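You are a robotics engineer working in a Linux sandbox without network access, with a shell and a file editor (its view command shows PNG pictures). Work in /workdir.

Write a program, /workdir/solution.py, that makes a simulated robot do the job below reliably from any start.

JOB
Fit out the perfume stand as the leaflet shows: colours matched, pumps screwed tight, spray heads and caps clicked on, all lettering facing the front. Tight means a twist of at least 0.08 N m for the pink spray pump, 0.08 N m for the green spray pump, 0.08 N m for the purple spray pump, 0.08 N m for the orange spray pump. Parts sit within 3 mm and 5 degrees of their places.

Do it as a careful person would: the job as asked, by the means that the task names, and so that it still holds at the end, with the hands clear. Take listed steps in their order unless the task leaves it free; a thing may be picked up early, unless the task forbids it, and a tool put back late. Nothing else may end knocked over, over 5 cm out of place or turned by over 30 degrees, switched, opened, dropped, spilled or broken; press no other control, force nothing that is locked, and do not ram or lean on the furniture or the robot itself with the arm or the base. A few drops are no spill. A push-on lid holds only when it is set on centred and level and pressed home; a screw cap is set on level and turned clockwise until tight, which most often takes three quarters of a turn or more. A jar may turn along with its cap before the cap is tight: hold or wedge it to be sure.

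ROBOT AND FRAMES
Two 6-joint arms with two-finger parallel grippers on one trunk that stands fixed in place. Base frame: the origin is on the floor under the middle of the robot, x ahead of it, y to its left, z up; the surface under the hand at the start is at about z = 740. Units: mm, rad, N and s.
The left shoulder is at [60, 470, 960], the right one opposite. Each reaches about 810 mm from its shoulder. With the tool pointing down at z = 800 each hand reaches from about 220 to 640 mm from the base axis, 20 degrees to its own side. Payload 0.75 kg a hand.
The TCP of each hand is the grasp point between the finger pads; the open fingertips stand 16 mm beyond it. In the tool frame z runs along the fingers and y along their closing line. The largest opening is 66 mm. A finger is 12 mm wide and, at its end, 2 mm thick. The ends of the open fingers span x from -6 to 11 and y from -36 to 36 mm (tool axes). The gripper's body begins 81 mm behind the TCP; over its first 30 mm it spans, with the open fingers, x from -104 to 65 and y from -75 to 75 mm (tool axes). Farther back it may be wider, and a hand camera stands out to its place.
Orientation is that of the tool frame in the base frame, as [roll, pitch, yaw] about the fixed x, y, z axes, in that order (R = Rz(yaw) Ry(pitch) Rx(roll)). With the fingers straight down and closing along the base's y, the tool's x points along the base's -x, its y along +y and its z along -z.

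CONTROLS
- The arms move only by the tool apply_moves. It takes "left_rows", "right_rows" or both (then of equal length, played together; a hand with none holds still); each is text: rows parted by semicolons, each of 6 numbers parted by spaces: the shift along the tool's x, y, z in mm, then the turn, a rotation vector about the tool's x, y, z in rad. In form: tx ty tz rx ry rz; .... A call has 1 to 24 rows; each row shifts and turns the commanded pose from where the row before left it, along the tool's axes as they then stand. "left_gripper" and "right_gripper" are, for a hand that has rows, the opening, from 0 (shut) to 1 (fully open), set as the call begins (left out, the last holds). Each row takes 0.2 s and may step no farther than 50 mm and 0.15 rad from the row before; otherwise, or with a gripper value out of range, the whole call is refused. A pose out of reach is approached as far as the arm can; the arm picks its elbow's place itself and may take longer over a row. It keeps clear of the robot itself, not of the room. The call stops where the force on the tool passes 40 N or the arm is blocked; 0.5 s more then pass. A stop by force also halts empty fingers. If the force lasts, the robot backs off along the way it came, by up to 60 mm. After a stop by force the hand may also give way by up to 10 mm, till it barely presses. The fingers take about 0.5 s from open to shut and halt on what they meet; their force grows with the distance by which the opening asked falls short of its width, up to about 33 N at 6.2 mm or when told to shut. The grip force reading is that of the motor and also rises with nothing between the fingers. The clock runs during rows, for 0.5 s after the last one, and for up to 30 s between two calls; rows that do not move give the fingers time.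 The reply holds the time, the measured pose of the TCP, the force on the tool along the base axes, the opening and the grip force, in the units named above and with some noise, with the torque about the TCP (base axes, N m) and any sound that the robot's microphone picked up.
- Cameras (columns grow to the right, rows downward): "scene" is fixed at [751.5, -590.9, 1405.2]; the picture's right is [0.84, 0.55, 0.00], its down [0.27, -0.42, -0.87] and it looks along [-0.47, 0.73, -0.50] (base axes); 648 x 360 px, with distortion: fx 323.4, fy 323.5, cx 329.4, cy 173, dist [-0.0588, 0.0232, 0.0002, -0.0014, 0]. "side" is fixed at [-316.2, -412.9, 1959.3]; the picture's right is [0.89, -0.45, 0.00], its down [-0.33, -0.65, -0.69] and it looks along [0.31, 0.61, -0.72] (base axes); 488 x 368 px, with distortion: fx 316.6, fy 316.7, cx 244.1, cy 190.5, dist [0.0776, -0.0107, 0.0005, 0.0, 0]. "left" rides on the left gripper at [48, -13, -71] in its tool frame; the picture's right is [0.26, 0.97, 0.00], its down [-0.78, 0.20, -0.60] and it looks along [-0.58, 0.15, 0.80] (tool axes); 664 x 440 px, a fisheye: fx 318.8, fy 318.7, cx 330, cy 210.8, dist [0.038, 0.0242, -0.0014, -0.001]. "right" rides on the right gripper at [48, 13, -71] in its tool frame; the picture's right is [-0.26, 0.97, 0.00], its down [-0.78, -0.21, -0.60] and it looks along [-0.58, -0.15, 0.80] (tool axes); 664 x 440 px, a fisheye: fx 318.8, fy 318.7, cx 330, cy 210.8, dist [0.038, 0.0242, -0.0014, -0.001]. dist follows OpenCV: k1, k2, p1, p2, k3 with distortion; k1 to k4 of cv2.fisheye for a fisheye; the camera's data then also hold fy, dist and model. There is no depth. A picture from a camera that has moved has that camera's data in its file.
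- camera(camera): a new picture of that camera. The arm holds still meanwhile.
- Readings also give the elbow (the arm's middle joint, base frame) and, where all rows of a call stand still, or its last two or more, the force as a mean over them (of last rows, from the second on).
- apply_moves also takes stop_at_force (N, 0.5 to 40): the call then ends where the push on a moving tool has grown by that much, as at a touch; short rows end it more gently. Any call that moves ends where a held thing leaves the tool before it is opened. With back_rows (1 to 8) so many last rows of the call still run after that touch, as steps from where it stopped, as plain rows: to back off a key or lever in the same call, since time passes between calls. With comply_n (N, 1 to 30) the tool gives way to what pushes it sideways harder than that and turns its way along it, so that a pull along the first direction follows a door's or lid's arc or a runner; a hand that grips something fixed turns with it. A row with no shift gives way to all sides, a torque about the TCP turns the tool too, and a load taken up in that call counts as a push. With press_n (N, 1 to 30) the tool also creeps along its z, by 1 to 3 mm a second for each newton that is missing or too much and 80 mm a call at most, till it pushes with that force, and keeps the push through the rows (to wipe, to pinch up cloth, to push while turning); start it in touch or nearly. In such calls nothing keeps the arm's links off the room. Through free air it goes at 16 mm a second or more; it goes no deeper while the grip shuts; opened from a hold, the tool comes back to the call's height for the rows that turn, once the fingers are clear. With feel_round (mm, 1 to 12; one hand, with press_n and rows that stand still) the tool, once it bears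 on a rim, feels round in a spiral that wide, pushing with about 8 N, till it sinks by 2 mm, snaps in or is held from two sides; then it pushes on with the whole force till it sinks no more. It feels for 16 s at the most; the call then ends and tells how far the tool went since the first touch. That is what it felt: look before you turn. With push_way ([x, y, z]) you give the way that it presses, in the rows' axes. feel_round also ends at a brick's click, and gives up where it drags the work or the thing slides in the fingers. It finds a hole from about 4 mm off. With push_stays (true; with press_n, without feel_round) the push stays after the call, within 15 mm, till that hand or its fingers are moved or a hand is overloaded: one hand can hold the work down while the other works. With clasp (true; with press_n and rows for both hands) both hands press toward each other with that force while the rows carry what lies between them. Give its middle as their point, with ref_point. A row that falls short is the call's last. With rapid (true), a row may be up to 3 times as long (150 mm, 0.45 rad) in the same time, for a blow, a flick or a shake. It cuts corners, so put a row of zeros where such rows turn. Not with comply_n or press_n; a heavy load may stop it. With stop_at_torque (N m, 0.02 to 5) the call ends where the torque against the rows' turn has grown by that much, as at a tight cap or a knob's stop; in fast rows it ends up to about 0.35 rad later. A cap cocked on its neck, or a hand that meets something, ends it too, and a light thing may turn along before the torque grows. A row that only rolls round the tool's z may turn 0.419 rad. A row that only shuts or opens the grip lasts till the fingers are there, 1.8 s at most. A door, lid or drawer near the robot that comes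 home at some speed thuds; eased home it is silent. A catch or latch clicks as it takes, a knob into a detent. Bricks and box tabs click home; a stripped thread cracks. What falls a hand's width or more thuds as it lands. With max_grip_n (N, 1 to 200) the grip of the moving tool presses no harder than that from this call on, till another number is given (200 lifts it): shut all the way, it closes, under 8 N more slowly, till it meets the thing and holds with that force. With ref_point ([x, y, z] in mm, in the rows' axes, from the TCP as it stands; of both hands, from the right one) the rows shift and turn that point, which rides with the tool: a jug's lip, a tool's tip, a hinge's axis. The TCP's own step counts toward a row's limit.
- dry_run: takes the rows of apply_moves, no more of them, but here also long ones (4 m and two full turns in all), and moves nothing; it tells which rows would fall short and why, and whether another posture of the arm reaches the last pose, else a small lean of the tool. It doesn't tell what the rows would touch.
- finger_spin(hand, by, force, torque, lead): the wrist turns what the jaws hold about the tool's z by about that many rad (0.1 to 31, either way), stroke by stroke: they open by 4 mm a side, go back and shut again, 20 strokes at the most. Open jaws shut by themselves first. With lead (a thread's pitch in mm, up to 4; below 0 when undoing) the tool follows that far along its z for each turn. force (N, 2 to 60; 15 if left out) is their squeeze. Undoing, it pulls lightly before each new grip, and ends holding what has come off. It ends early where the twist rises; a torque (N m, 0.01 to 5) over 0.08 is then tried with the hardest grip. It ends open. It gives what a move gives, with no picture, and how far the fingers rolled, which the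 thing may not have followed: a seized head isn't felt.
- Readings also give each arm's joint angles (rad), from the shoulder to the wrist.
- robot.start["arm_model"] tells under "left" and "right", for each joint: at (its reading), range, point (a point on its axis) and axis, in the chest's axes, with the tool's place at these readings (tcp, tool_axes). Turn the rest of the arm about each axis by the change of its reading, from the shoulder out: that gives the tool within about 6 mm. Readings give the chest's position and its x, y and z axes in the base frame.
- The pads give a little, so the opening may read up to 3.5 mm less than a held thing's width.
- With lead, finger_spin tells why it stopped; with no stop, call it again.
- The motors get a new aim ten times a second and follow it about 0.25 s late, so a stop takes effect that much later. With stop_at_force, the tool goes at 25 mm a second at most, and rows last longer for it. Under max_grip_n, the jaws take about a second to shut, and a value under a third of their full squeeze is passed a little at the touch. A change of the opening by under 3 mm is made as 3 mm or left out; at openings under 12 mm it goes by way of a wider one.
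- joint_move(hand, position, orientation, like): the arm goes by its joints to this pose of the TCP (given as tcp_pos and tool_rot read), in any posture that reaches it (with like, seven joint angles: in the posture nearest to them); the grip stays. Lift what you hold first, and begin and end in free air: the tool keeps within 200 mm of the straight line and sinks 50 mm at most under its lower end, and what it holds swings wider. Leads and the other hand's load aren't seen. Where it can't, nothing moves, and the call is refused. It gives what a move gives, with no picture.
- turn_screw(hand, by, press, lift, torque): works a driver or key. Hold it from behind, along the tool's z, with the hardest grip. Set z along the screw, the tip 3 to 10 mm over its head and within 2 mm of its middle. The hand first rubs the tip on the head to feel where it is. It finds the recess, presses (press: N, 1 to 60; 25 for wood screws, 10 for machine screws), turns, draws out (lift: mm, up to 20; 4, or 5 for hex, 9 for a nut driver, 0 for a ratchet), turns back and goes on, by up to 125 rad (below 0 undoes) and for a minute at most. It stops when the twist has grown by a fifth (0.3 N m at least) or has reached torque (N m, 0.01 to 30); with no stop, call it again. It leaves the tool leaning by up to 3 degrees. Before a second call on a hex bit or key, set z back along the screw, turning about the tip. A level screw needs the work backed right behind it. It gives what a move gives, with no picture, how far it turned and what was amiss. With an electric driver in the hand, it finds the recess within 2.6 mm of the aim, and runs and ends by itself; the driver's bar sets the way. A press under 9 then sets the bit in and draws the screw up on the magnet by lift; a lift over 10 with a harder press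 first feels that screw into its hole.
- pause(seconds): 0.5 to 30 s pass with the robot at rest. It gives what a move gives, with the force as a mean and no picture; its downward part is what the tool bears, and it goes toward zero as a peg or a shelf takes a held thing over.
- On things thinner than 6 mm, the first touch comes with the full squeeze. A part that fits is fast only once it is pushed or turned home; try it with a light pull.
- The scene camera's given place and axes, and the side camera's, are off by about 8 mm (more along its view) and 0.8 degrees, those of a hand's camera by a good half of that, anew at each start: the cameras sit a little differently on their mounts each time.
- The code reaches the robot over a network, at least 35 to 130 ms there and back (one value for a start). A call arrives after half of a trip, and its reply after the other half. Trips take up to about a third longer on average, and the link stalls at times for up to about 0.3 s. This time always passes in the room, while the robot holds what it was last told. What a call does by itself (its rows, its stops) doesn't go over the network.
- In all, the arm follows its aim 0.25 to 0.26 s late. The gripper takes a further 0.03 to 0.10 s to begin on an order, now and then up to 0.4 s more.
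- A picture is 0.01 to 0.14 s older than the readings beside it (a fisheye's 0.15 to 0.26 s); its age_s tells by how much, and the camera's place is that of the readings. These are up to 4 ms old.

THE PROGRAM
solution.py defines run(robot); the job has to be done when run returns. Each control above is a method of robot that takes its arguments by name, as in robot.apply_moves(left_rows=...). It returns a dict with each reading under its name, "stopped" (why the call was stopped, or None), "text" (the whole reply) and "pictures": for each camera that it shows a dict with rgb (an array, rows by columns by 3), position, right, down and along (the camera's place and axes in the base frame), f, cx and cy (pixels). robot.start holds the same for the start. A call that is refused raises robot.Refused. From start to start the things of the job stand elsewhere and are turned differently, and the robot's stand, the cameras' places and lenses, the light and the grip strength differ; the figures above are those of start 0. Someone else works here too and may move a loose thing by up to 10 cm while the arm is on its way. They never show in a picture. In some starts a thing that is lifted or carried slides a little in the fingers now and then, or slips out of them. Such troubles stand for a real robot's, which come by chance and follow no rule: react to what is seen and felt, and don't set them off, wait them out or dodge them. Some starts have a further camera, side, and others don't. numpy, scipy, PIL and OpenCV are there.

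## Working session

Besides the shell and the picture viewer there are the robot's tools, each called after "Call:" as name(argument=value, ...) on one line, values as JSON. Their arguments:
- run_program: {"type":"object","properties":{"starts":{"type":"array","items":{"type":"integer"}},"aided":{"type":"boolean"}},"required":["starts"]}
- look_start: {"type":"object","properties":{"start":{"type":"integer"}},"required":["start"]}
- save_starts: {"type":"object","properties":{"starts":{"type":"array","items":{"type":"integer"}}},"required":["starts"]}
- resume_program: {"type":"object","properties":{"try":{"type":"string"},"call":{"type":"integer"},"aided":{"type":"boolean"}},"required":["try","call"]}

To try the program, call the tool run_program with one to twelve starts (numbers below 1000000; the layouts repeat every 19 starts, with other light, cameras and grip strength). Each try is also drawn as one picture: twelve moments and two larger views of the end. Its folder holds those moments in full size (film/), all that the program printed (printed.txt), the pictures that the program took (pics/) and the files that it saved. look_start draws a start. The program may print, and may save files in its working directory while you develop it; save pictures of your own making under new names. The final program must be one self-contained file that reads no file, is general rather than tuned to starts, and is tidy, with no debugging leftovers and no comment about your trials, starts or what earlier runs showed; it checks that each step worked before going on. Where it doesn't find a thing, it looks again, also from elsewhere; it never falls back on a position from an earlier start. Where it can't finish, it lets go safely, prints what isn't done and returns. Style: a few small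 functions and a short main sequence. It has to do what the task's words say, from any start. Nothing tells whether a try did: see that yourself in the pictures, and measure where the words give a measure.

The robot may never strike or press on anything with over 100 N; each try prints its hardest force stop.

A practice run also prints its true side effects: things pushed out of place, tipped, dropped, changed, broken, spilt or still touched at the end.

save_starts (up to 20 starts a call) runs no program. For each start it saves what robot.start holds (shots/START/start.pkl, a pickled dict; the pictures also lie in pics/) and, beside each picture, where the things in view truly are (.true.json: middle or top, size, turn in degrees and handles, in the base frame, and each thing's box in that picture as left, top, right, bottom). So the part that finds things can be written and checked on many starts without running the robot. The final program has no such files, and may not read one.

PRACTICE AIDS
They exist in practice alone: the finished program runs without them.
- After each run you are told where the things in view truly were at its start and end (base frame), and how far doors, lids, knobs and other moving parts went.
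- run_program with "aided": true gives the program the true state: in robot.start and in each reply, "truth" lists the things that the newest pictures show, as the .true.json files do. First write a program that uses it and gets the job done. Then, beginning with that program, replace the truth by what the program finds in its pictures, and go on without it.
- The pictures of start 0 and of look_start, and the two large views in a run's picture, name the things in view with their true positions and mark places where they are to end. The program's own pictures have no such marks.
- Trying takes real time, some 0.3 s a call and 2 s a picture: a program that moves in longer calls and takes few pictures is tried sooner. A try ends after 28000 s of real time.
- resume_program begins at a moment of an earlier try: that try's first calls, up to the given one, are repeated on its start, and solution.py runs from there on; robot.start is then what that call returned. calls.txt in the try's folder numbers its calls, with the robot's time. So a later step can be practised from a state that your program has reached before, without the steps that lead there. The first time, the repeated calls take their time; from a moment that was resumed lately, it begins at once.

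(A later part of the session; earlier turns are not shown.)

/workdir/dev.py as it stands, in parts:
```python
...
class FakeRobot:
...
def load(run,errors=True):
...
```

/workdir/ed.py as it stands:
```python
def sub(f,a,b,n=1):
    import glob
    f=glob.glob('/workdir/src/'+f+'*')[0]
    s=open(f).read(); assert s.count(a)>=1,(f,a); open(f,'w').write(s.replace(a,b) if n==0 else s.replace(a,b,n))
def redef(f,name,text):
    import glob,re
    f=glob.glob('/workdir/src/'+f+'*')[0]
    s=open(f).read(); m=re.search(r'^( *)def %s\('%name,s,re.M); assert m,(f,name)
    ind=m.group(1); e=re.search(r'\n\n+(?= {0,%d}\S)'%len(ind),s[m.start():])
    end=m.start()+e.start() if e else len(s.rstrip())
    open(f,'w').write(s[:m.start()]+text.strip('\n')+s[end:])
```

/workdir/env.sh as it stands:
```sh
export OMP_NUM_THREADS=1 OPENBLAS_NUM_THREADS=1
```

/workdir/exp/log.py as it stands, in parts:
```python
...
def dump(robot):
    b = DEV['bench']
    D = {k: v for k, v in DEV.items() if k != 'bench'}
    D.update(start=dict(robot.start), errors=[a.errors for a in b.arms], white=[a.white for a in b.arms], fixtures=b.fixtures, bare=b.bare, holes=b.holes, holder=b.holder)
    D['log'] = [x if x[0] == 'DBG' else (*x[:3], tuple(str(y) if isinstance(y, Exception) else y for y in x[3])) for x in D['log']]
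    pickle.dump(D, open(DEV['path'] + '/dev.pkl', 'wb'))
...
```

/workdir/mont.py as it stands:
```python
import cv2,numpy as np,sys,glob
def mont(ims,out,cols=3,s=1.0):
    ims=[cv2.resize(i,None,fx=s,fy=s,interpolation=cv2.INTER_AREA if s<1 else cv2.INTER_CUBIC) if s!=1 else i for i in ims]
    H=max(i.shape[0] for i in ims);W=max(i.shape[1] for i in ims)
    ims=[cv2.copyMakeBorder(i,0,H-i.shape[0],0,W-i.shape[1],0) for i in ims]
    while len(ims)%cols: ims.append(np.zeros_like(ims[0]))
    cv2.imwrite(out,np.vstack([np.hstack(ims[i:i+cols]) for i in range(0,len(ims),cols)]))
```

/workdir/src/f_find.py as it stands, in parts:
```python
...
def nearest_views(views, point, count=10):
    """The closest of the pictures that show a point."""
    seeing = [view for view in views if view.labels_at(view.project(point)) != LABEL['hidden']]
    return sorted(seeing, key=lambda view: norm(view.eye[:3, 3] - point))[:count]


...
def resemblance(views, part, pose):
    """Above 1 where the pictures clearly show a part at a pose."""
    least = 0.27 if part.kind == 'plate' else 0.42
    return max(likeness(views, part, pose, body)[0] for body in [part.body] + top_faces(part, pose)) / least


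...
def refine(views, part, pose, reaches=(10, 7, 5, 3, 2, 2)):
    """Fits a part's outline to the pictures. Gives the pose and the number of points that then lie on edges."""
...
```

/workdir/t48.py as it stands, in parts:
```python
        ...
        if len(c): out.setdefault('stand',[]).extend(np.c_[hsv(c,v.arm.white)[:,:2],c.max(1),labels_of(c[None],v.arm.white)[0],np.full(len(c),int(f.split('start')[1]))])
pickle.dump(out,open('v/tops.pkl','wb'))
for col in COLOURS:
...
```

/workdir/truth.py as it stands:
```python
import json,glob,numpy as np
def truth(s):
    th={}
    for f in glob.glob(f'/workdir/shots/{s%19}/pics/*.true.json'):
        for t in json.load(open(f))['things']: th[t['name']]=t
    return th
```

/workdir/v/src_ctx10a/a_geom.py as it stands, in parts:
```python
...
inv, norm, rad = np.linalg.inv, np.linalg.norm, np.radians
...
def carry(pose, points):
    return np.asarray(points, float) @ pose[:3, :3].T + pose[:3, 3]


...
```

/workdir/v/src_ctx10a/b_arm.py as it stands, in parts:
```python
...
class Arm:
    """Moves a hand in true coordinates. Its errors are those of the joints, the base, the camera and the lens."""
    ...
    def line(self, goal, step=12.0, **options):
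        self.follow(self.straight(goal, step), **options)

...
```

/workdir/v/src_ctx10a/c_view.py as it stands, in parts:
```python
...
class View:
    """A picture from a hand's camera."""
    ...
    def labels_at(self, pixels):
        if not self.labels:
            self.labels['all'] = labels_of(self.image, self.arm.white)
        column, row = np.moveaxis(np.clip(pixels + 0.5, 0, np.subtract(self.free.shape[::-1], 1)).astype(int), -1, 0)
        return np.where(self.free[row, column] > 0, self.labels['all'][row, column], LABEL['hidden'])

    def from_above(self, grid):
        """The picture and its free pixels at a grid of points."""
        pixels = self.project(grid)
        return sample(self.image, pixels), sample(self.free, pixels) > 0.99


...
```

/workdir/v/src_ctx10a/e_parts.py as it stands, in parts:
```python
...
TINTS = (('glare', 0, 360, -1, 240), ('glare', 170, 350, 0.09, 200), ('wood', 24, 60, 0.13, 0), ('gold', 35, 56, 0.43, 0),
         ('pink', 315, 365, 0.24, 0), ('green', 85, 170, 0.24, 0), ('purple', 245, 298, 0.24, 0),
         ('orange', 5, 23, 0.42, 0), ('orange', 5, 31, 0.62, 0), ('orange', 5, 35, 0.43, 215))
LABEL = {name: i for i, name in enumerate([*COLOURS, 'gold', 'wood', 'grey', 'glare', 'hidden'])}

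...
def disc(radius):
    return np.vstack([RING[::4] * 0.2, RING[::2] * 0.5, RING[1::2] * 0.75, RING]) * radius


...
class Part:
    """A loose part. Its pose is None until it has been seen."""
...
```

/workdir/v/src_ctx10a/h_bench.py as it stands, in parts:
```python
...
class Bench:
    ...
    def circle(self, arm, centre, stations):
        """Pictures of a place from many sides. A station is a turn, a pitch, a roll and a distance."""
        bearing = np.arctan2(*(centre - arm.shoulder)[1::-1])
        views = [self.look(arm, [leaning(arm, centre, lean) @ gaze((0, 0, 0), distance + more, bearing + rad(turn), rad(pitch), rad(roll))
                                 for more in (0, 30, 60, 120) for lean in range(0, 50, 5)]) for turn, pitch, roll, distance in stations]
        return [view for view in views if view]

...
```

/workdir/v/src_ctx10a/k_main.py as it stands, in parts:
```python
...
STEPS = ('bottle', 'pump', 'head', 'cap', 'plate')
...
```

View /workdir/v/show.png

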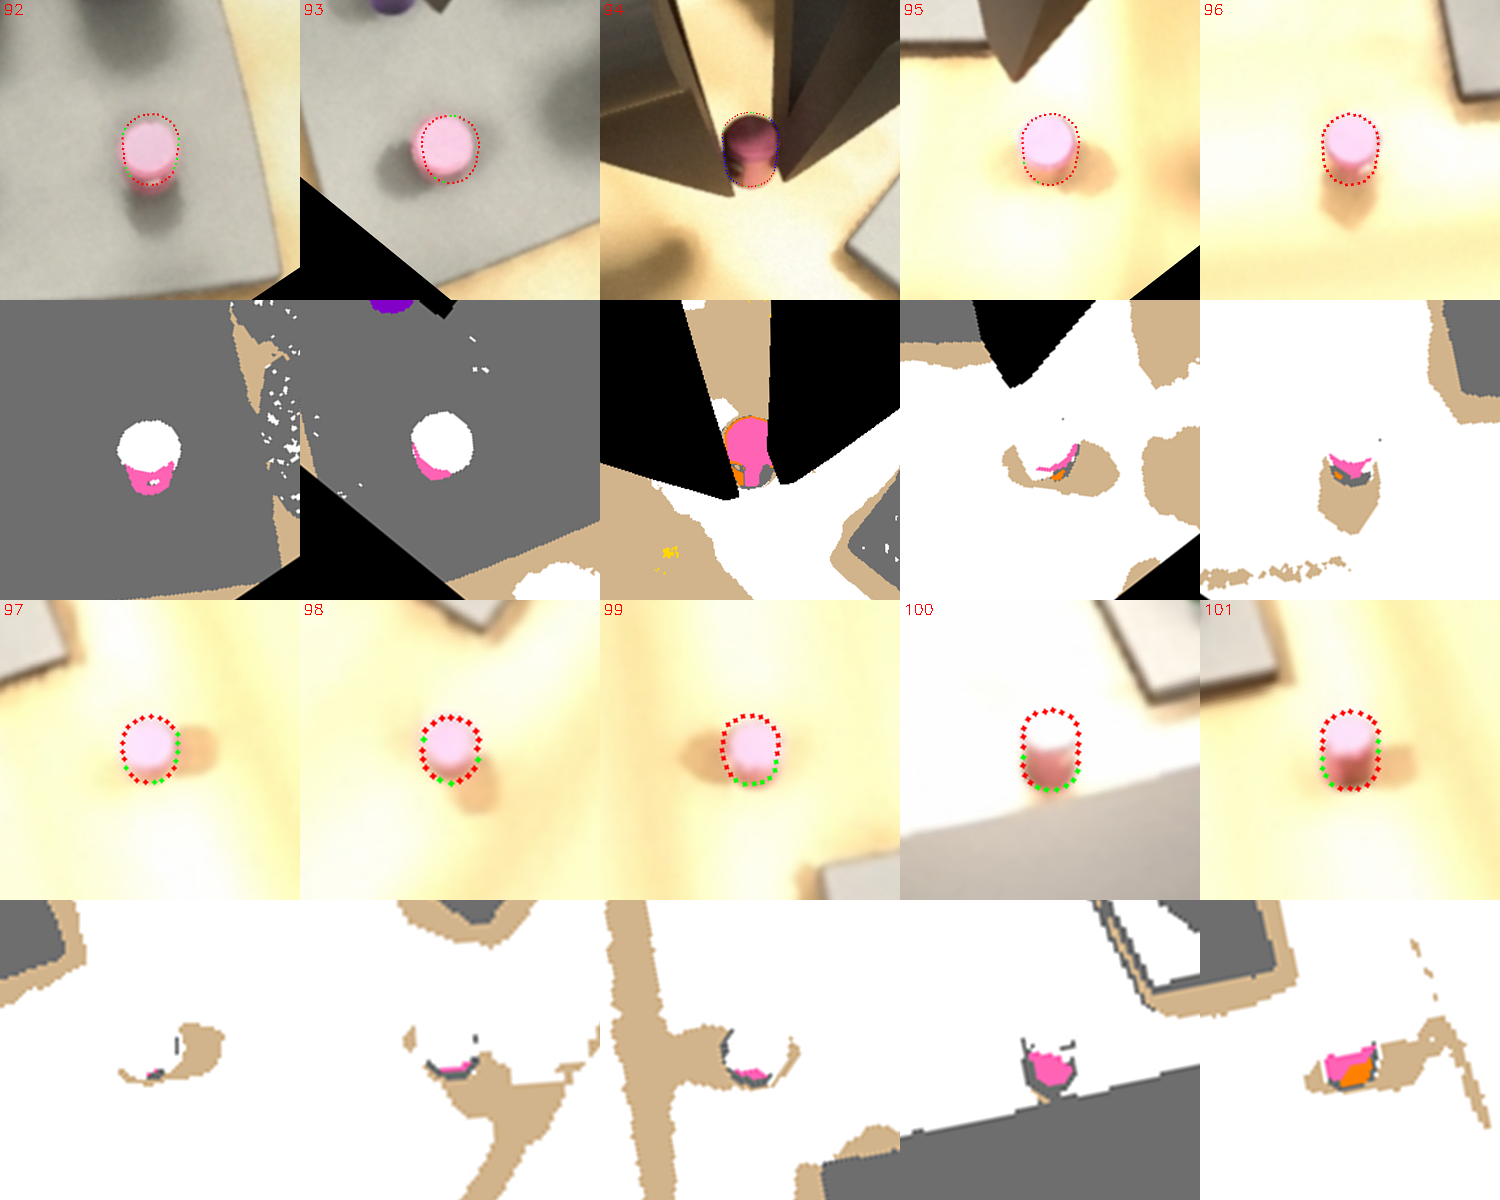

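```bash
cd /workdir && . ./env.sh && cat > t62.py <<'E'
from dev import *
S=[]
for run in sorted(glob.glob('runs/022_start*'))+sorted(glob.glob('runs/020_start*'))+sorted(glob.glob('runs/021_start*')):
    if not os.path.exists(run+'/dev.pkl'): continue
    D=pickle.load(open(run+'/dev.pkl','rb'))
    arms={h:Arm(FakeRobot(D['start']),h) for h in ('left','right')}
    for a,e,w in zip(arms.values(),D['errors'],D['white']): a.errors,a.white=e,w
    first=next(d for d in D['views'] if d['tag']=='work')
    for i,d in enumerate(D['views']):
        if d['tag']=='work' and i%2: continue
        a=arms[d['side']];a.joints,a.opening=d['joints'],d['opening']
        v=View(a,{**d['picture'],'rgb':cv2.imdecode(d['picture']['rgb'],1)})
        poses=(first if d['tag']=='survey' else d)['poses']
        for name,(P,fitted) in poses.items():
            col,kind=name.split()
            if P is None or fitted or name==d['held'] or P[2,2]<0.95 or kind not in('head','cap','bottle'): continue
            pts={'head':disc(2)[:8]+14.2*Z,'cap':disc(8)[8:24:2]+39.4*Z,'bottle':np.array([(x,y,58.2) for x in(-11,11) for y in(-11,11)])}[kind]
            im,free=v.from_above(carry(P,pts)[None])
            if free.all() and norm(v.eye[:3,3]-P[:3,3])<(260 if kind=='head' else 400): S.append((col,kind,np.median(im[0],0),a.white,run,i))
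        for b in D['bare'][:6]:
            im,free=v.from_above((b+disc(8)[8:24:2])[None])
            if free.all(): S.append(('wood','',np.median(im[0],0),a.white,run,i))
        im,free=v.from_above(carry(d['stand'] if d['tag']=='work' else D['stand'],np.array([(-100,-25,0),(100,-25,0),(0,-15,0)]))[None])
        for k in range(3):
            if free[0,k]: S.append(('grey','',im[0,k],a.white,run,i))
pickle.dump(S,open('v/tops.pkl','wb'))
E
timeout 570 python t62.py; cat > t63.py <<'E'
from dev import *
S=pickle.load(open('v/tops.pkl','rb'))
COL={'pink':(180,100,255),'green':(0,200,0),'purple':(200,0,80),'orange':(0,100,255),'wood':(60,170,200),'grey':(90,90,90)}
ims=[]
for lo,hi in ((0,200),(200,245),(245,256)):
  row=[]
  for raw in (0,1):
    im=np.full((330,740,3),255,'u1')
    for h in range(0,361,30): cv2.line(im,(10+2*h,0),(10+2*h,320),(220,220,220));cv2.putText(im,str(h),(2*h,328),0,.35,(0,0,0))
    for s in range(0,9): cv2.line(im,(0,320-s*40),(740,320-s*40),(220,220,220))
    for col,kind,c,w,run,i in S:
        if lo<=c.max()<hi:
            h,s,v=cv2.cvtColor((c/(1 if raw else w)).astype('f4')[None,None],cv2.COLOR_RGB2HSV)[0,0]
            cv2.circle(im,(int(10+2*h),int(320-400*s)),1,COL[col],-1)
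    cv2.putText(im,'%s %d-%d'%('raw' if raw else 'balanced',lo,hi),(300,14),0,.5,(0,0,0));row.append(im)
  ims.append(np.hstack(row))
cv2.imwrite('v/show.png',np.vstack(ims))
print(np.unique(np.round([s[3] for s in S],2),axis=0)[::4])
E
timeout 100 python t63.py
```

```text
Traceback (most recent call last):
  File "/workdir/t62.py", line 15, in <module>
    col,kind=name.split()
    ^^^^^^^^
ValueError: too many values to unpack (expected 2)
Traceback (most recent call last):
  File "/workdir/t63.py", line 11, in <module>
    for col,kind,c,w,run,i in S:
        ^^^^^^^^^^^^^^^^^^
ValueError: not enough values to unpack (expected 6, got 5)
```

View /workdir/v/show.png

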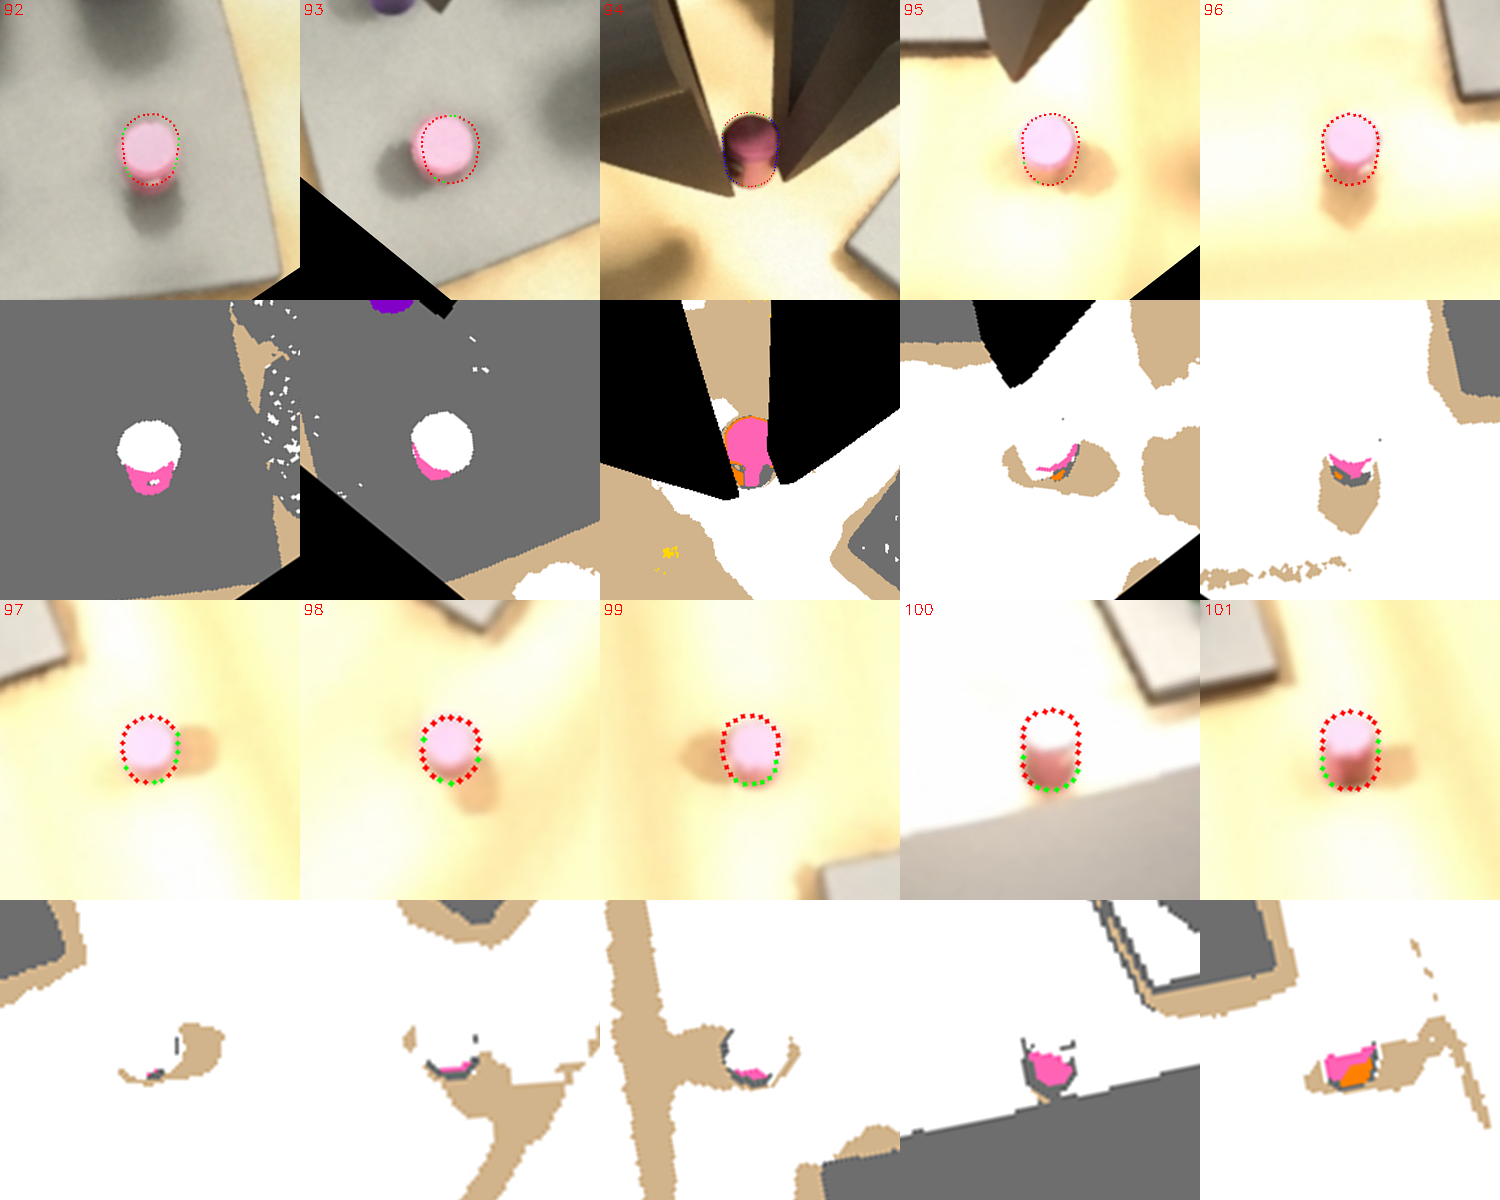

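```bash
cd /workdir && . ./env.sh && sed -i 's/col,kind=name.split()/col,kind=name.split()[0],name.split()[-1]/' t62.py && timeout 570 python t62.py && timeout 100 python t63.py
```

```text
[[0.97 1.01 1.02]
 [0.99 1.03 0.99]
 [1.01 1.02 0.97]
 [1.02 1.02 0.96]
 [1.03 1.03 0.93]
 [1.04 1.01 0.95]
 [1.05 1.02 0.92]
 [1.06 1.02 0.91]
 [1.07 1.03 0.89]
 [1.1  1.01 0.89]]
```

View /workdir/v/show.png

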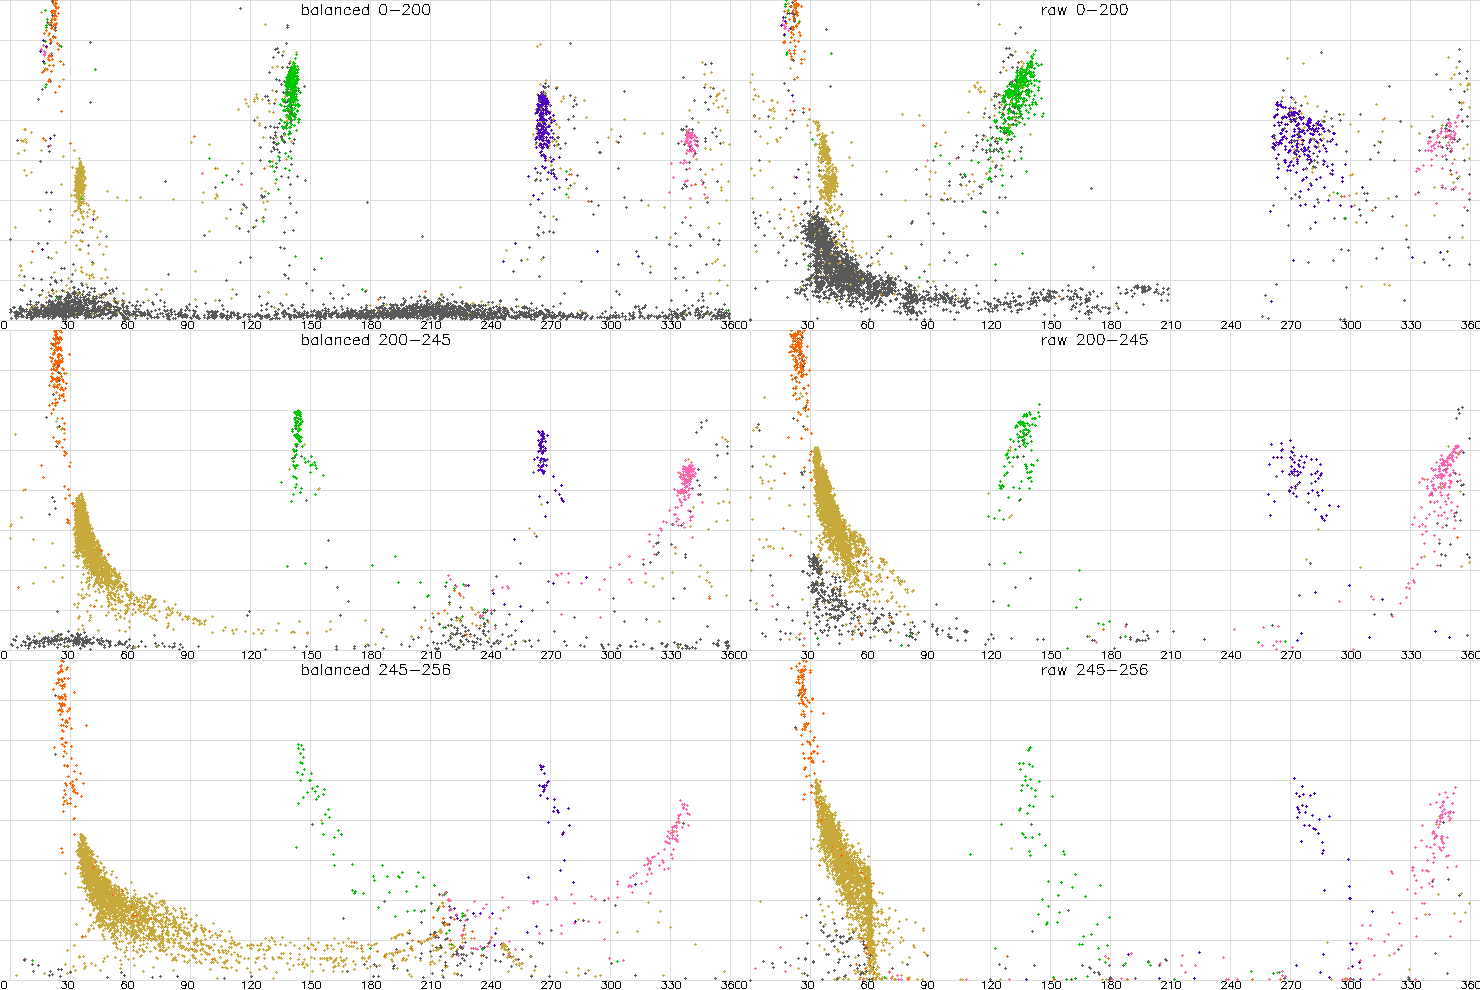

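```bash
cd /workdir && . ./env.sh && cat > e.py <<'E'
from ed import *
sub('e_','''LABEL = {name''','''PALE_TINTS = (('wood', 45, 90, 0.06, 0), ('green', 125, 185, 0.12, 0), ('purple', 260, 297, 0.12, 0), ('pink', 297, 355, 0.08, 0))
LABEL = {name''')
redef('e_','labels_of','''def sorted_by_tint(colours, white, tints, otherwise):
    hue, saturation, value = np.moveaxis(cv2.cvtColor((colours / white).astype(np.float32), cv2.COLOR_RGB2HSV), -1, 0)
    labels, brightness = np.full(hue.shape, LABEL[otherwise], np.uint8), colours.max(-1)
    saturation[saturation * value < 7] = 0
    for name, low, high, least, dimmest in tints:
        labels[((hue - low) % 360 < high - low) & (saturation > least) & (brightness > dimmest)] = LABEL[name]
    return labels


def labels_of(colours, white):
    """Sorts pixels by hue and saturation. Overexposed ones have lost the camera's colour cast."""
    labels = sorted_by_tint(colours, white, TINTS, 'grey')
    return np.where(labels == LABEL['glare'], sorted_by_tint(colours, 1, PALE_TINTS, 'glare'), labels)
''')
E
python e.py; timeout 200 python show.py 022_start96:pink_head:35:92,93,94,95,96 022_start96:pink_head:35:97,98,99,100,101
cat > t64.py <<'E'
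# resemblance of every part in survey and locate views under variants of PALE_TINTS
import dev
from dev import *
full=PALE_TINTS
VAR=((),full[1:],full)
R=[]
for run in sorted(glob.glob('runs/02[0-9]_start*'))[int(sys.argv[1])::2]:
    if not os.path.exists(run+'/dev.pkl'): continue
    D=pickle.load(open(run+'/dev.pkl','rb'))
    arms={h:Arm(FakeRobot(D['start']),h) for h in ('left','right')}
    for a,e,w in zip(arms.values(),D['errors'],D['white']): a.errors,a.white=e,w
    def V(d):
        a=arms[d['side']];a.joints,a.opening=d['joints'],d['opening']
        return View(a,{**d['picture'],'rgb':cv2.imdecode(d['picture']['rgb'],1)})
    first=next(d for d in D['views'] if d['tag']=='work');sv=[V(d) for d in D['views'] if d['tag']=='survey']
    cases=[('survey',name,P,sv) for name,(P,f) in first['poses'].items() if P is not None]
    cases+=[('locate%d'%x[2],x[3][1],D['views'][x[2]-1]['poses'][x[3][1]][0],[V(d) for d in D['views'][x[2]-2:x[2]]]) for x in D['log'] if x[0]!='DBG' and x[3][0]=='locate']
    out=[[] for c in cases]
    for var in VAR:
        dev.PALE_TINTS=var
        for c in cases:
            for v in c[3]: v.labels.clear()
        for o,(tag,name,P,vs) in zip(out,cases):
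            p=Part(name.split()[-1],name.split()[0])
            if tag=='survey': vs=nearest_views(vs,carry(P,p.body.mean(0)),8)
            else: P=refine(vs,p,P)[0]
            o.append((resemblance(vs,p,P),P))
    R+=[(run,c[0],c[1],o) for c,o in zip(cases,out)]
pickle.dump(R,open('v/res%s.pkl'%sys.argv[1],'wb'))
E
(timeout 560 python t64.py 0 & timeout 560 python t64.py 1; wait); cat > t65.py <<'E'
from dev import *
R=pickle.load(open('v/res0.pkl','rb'))+pickle.load(open('v/res1.pkl','rb'))
for tag in ('survey','locate'):
  for kind in STEPS:
    r=np.array([[x[0] for x in o] for _,t,n,o in R if t.startswith(tag) and n.endswith(kind)])
    print(tag,kind,len(r),'p5',np.percentile(r,5,axis=0),'p20',np.percentile(r,20,axis=0),'med',np.median(r,0))
for run,t,n,o in R:
    r=np.array([x[0] for x in o]);d=[norm(x[1][:3,3]-o[0][1][:3,3]) for x in o]
    if r.min()<(1.12 if t=='survey' else .9) or max(d)>1: print(run[5:],t,n,r,np.array(d))
E
timeout 60 python t65.py
```

```text
survey bottle 160 p5 [-0. -0. -0.] p20 [0. 0. 0.] med [1.72 1.72 1.71]
survey pump 112 p5 [1.56 1.56 1.54] p20 [1.75 1.75 1.74] med [1.87 1.9  1.92]
survey head 112 p5 [1.55 1.66 1.66] p20 [1.76 1.88 1.89] med [1.96 2.   2.01]
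survey cap 160 p5 [-0.01 -0.01 -0.01] p20 [0. 0. 0.] med [1.94 1.96 1.96]
survey plate 28 p5 [1.22 1.22 1.22] p20 [1.57 1.57 1.57] med [2.01 2.01 2.01]
locate bottle 90 p5 [1.33 1.36 1.42] p20 [1.53 1.54 1.55] med [1.82 1.82 1.81]
locate pump 89 p5 [1.06 1.06 1.04] p20 [1.37 1.38 1.43] med [1.73 1.77 1.78]
locate head 63 p5 [1.29 1.53 1.54] p20 [1.6  1.73 1.73] med [1.8  1.88 1.88]
locate cap 63 p5 [1.29 1.34 1.31] p20 [1.63 1.65 1.57] med [1.84 1.86 1.86]
locate plate 50 p5 [1.35 1.35 1.29] p20 [1.66 1.66 1.65] med [2.1 2.1 2.1]
020_start66 locate167 pink cap [-0.14 -0.14 -0.03] [0. 0. 0.]
021_start76 survey virtual pink bottle [0.01 0.01 0.  ] [0. 0. 0.]
021_start76 survey virtual pink cap [0. 0. 0.] [0. 0. 0.]
021_start76 survey virtual green bottle [-0. -0. -0.] [0. 0. 0.]
021_start76 survey virtual green cap [-0.01 -0.01 -0.01] [0. 0. 0.]
021_start76 survey virtual purple bottle [0. 0. 0.] [0. 0. 0.]
021_start76 survey virtual purple cap [0. 0. 0.] [0. 0. 0.]
021_start76 survey virtual orange bottle [0.01 0.01 0.01] [0. 0. 0.]
021_start76 survey virtual orange cap [0.01 0.01 0.01] [0. 0. 0.]
021_start76 locate58 gold plate [0. 0. 0.] [0. 0. 0.]
021_start78 survey virtual pink bottle [0.03 0.03 0.03] [0. 0. 0.]
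021_start78 survey virtual pink cap [-0.01 -0.01  0.  ] [0. 0. 0.]
021_start78 survey virtual green bottle [-0. -0.  0.] [0. 0. 0.]
021_start78 survey virtual green cap [-0.02 -0.02  0.  ] [0. 0. 0.]
021_start78 survey virtual purple bottle [-0. -0.  0.] [0. 0. 0.]
021_start78 survey virtual purple cap [-0.01 -0.01  0.  ] [0. 0. 0.]
021_start78 survey virtual orange bottle [0.02 0.02 0.01] [0. 0. 0.]
021_start78 survey virtual orange cap [-0.01 -0.01 -0.01] [0. 0. 0.]
021_start80 survey virtual pink bottle [0. 0. 0.] [0. 0. 0.]
021_start80 survey virtual pink cap [0. 0. 0.] [0. 0. 0.]
021_start80 survey virtual green bottle [0. 0. 0.] [0. 0. 0.]
021_start80 survey virtual green cap [0. 0. 0.] [0. 0. 0.]
021_start80 survey virtual purple bottle [0. 0. 0.] [0. 0. 0.]
021_start80 survey virtual purple cap [-0. -0. -0.] [0. 0. 0.]
021_start80 survey virtual orange bottle [0.02 0.02 0.01] [0. 0. 0.]
021_start80 survey virtual orange cap [-0.02 -0.02 -0.02] [0. 0. 0.]
021_start80 locate44 gold plate [2.43 2.43 2.41] [0.   0.   1.46]
021_start86 survey virtual pink bottle [0. 0. 0.] [0. 0. 0.]
021_start86 survey virtual pink cap [0. 0. 0.] [0. 0. 0.]
021_start86 survey virtual green bottle [0. 0. 0.] [0. 0. 0.]
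021_start86 survey virtual green cap [0. 0. 0.] [0. 0. 0.]
021_start86 survey virtual purple bottle [-0.02 -0.02 -0.01] [0. 0. 0.]
021_start86 survey virtual purple cap [-0.01 -0.01 -0.  ] [0. 0. 0.]
021_start86 survey virtual orange bottle [0.01 0.01 0.01] [0. 0. 0.]
021_start86 survey virtual orange cap [-0.01 -0.01  0.  ] [0. 0. 0.]
021_start88 survey virtual pink bottle [0. 0. 0.] [0. 0. 0.]
021_start88 survey virtual pink cap [0. 0. 0.] [0. 0. 0.]
021_start88 survey virtual green bottle [0. 0. 0.] [0. 0. 0.]
021_start88 survey virtual green cap [-0. -0.  0.] [0. 0. 0.]
021_start88 survey virtual purple bottle [-0.01 -0.01 -0.  ] [0. 0. 0.]
021_start88 survey virtual purple cap [-0.02 -0.02 -0.  ] [0. 0. 0.]
021_start88 survey virtual orange bottle [0.01 0.01 0.01] [0. 0. 0.]
021_start88 survey virtual orange cap [-0.02 -0.02 -0.01] [0. 0. 0.]
021_start91 survey purple bottle [0.99 0.99 0.99] [0. 0. 0.]
021_start91 survey virtual pink bottle [0. 0. 0.] [0. 0. 0.]
021_start91 survey virtual pink cap [0. 0. 0.] [0. 0. 0.]
021_start91 survey virtual green bottle [0. 0. 0.] [0. 0. 0.]
021_start91 survey virtual green cap [0. 0. 0.] [0. 0. 0.]
021_start91 survey virtual purple bottle [0. 0. 0.] [0. 0. 0.]
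021_start91 survey virtual purple cap [0. 0. 0.] [0. 0. 0.]
021_start91 survey virtual orange bottle [-0.01 -0.01 -0.01] [0. 0. 0.]
021_start91 survey virtual orange cap [0. 0. 0.] [0. 0. 0.]
022_start105 survey gold plate [1.09 1.09 1.09] [0. 0. 0.]
022_start96 locate97 pink head [0.32 1.12 1.61] [0.   3.37 3.36]
020_start59 locate34 pink bottle [0.81 1.04 1.41] [0.   0.47 0.49]
020_start67 locate91 purple pump [0.84 0.82 0.82] [0.   0.05 0.05]
021_start77 survey virtual pink bottle [0. 0. 0.] [0. 0. 0.]
021_start77 survey virtual pink cap [0. 0. 0.] [0. 0. 0.]
021_start77 survey virtual green bottle [0. 0. 0.] [0. 0. 0.]
021_start77 survey virtual green cap [0. 0. 0.] [0. 0. 0.]
021_start77 survey virtual purple bottle [0. 0. 0.] [0. 0. 0.]
021_start77 survey virtual purple cap [0. 0. 0.] [0. 0. 0.]
021_start77 survey virtual orange bottle [0. 0. 0.] [0. 0. 0.]
021_start77 survey virtual orange cap [-0. -0. -0.] [0. 0. 0.]
021_start79 survey virtual pink bottle [-0.02 -0.02 -0.02] [0. 0. 0.]
021_start79 survey virtual pink cap [0. 0. 0.] [0. 0. 0.]
021_start79 survey virtual green bottle [0. 0. 0.] [0. 0. 0.]
021_start79 survey virtual green cap [0. 0. 0.] [0. 0. 0.]
021_start79 survey virtual purple bottle [-0.01 -0.01 -0.01] [0. 0. 0.]
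021_start79 survey virtual purple cap [-0.02 -0.02 -0.02] [0. 0. 0.]
021_start79 survey virtual orange bottle [-0. -0.  0.] [0. 0. 0.]
021_start79 survey virtual orange cap [0.01 0.01 0.02] [0. 0. 0.]
021_start82 survey virtual pink bottle [0. 0. 0.] [0. 0. 0.]
021_start82 survey virtual pink cap [-0.   -0.    0.01] [0. 0. 0.]
021_start82 survey virtual green bottle [0. 0. 0.] [0. 0. 0.]
021_start82 survey virtual green cap [-0. -0.  0.] [0. 0. 0.]
021_start82 survey virtual purple bottle [-0.01 -0.01 -0.01] [0. 0. 0.]
021_start82 survey virtual purple cap [-0.01 -0.01 -0.  ] [0. 0. 0.]
021_start82 survey virtual orange bottle [0.01 0.01 0.02] [0. 0. 0.]
021_start82 survey virtual orange cap [0.01 0.01 0.  ] [0. 0. 0.]
021_start87 survey virtual pink bottle [-0.01 -0.01 -0.01] [0. 0. 0.]
021_start87 survey virtual pink cap [-0.01 -0.01 -0.01] [0. 0. 0.]
021_start87 survey virtual green bottle [0. 0. 0.] [0. 0. 0.]
021_start87 survey virtual green cap [0. 0. 0.] [0. 0. 0.]
021_start87 survey virtual purple bottle [0. 0. 0.] [0. 0. 0.]
021_start87 survey virtual purple cap [0. 0. 0.] [0. 0. 0.]
021_start87 survey virtual orange bottle [-0. -0. -0.] [0. 0. 0.]
021_start87 survey virtual orange cap [-0. -0. -0.] [0. 0. 0.]
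021_start90 survey virtual pink bottle [ 0.    0.   -0.01] [0. 0. 0.]
021_start90 survey virtual pink cap [ 0.    0.   -0.01] [0. 0. 0.]
021_start90 survey virtual green bottle [0. 0. 0.] [0. 0. 0.]
021_start90 survey virtual green cap [-0. -0.  0.] [0. 0. 0.]
021_start90 survey virtual purple bottle [-0. -0.  0.] [0. 0. 0.]
021_start90 survey virtual purple cap [-0.01 -0.01 -0.  ] [0. 0. 0.]
021_start90 survey virtual orange bottle [0.01 0.01 0.  ] [0. 0. 0.]
021_start90 survey virtual orange cap [-0.04 -0.04 -0.02] [0. 0. 0.]
021_start94 survey virtual pink bottle [-0.02 -0.02 -0.02] [0. 0. 0.]
021_start94 survey virtual pink cap [0.01 0.01 0.02] [0. 0. 0.]
021_start94 survey virtual green bottle [0. 0. 0.] [0. 0. 0.]
021_start94 survey virtual green cap [-0.04 -0.04 -0.04] [0. 0. 0.]
021_start94 survey virtual purple bottle [0. 0. 0.] [0. 0. 0.]
021_start94 survey virtual purple cap [0. 0. 0.] [0. 0. 0.]
021_start94 survey virtual orange bottle [-0. -0. -0.] [0. 0. 0.]
021_start94 survey virtual orange cap [0.01 0.01 0.01] [0. 0. 0.]
022_start104 locate145 pink head [0.87 1.45 1.53] [0.   0.35 0.33]
022_start97 locate183 orange cap [0. 0. 0.] [0. 0. 0.]
```

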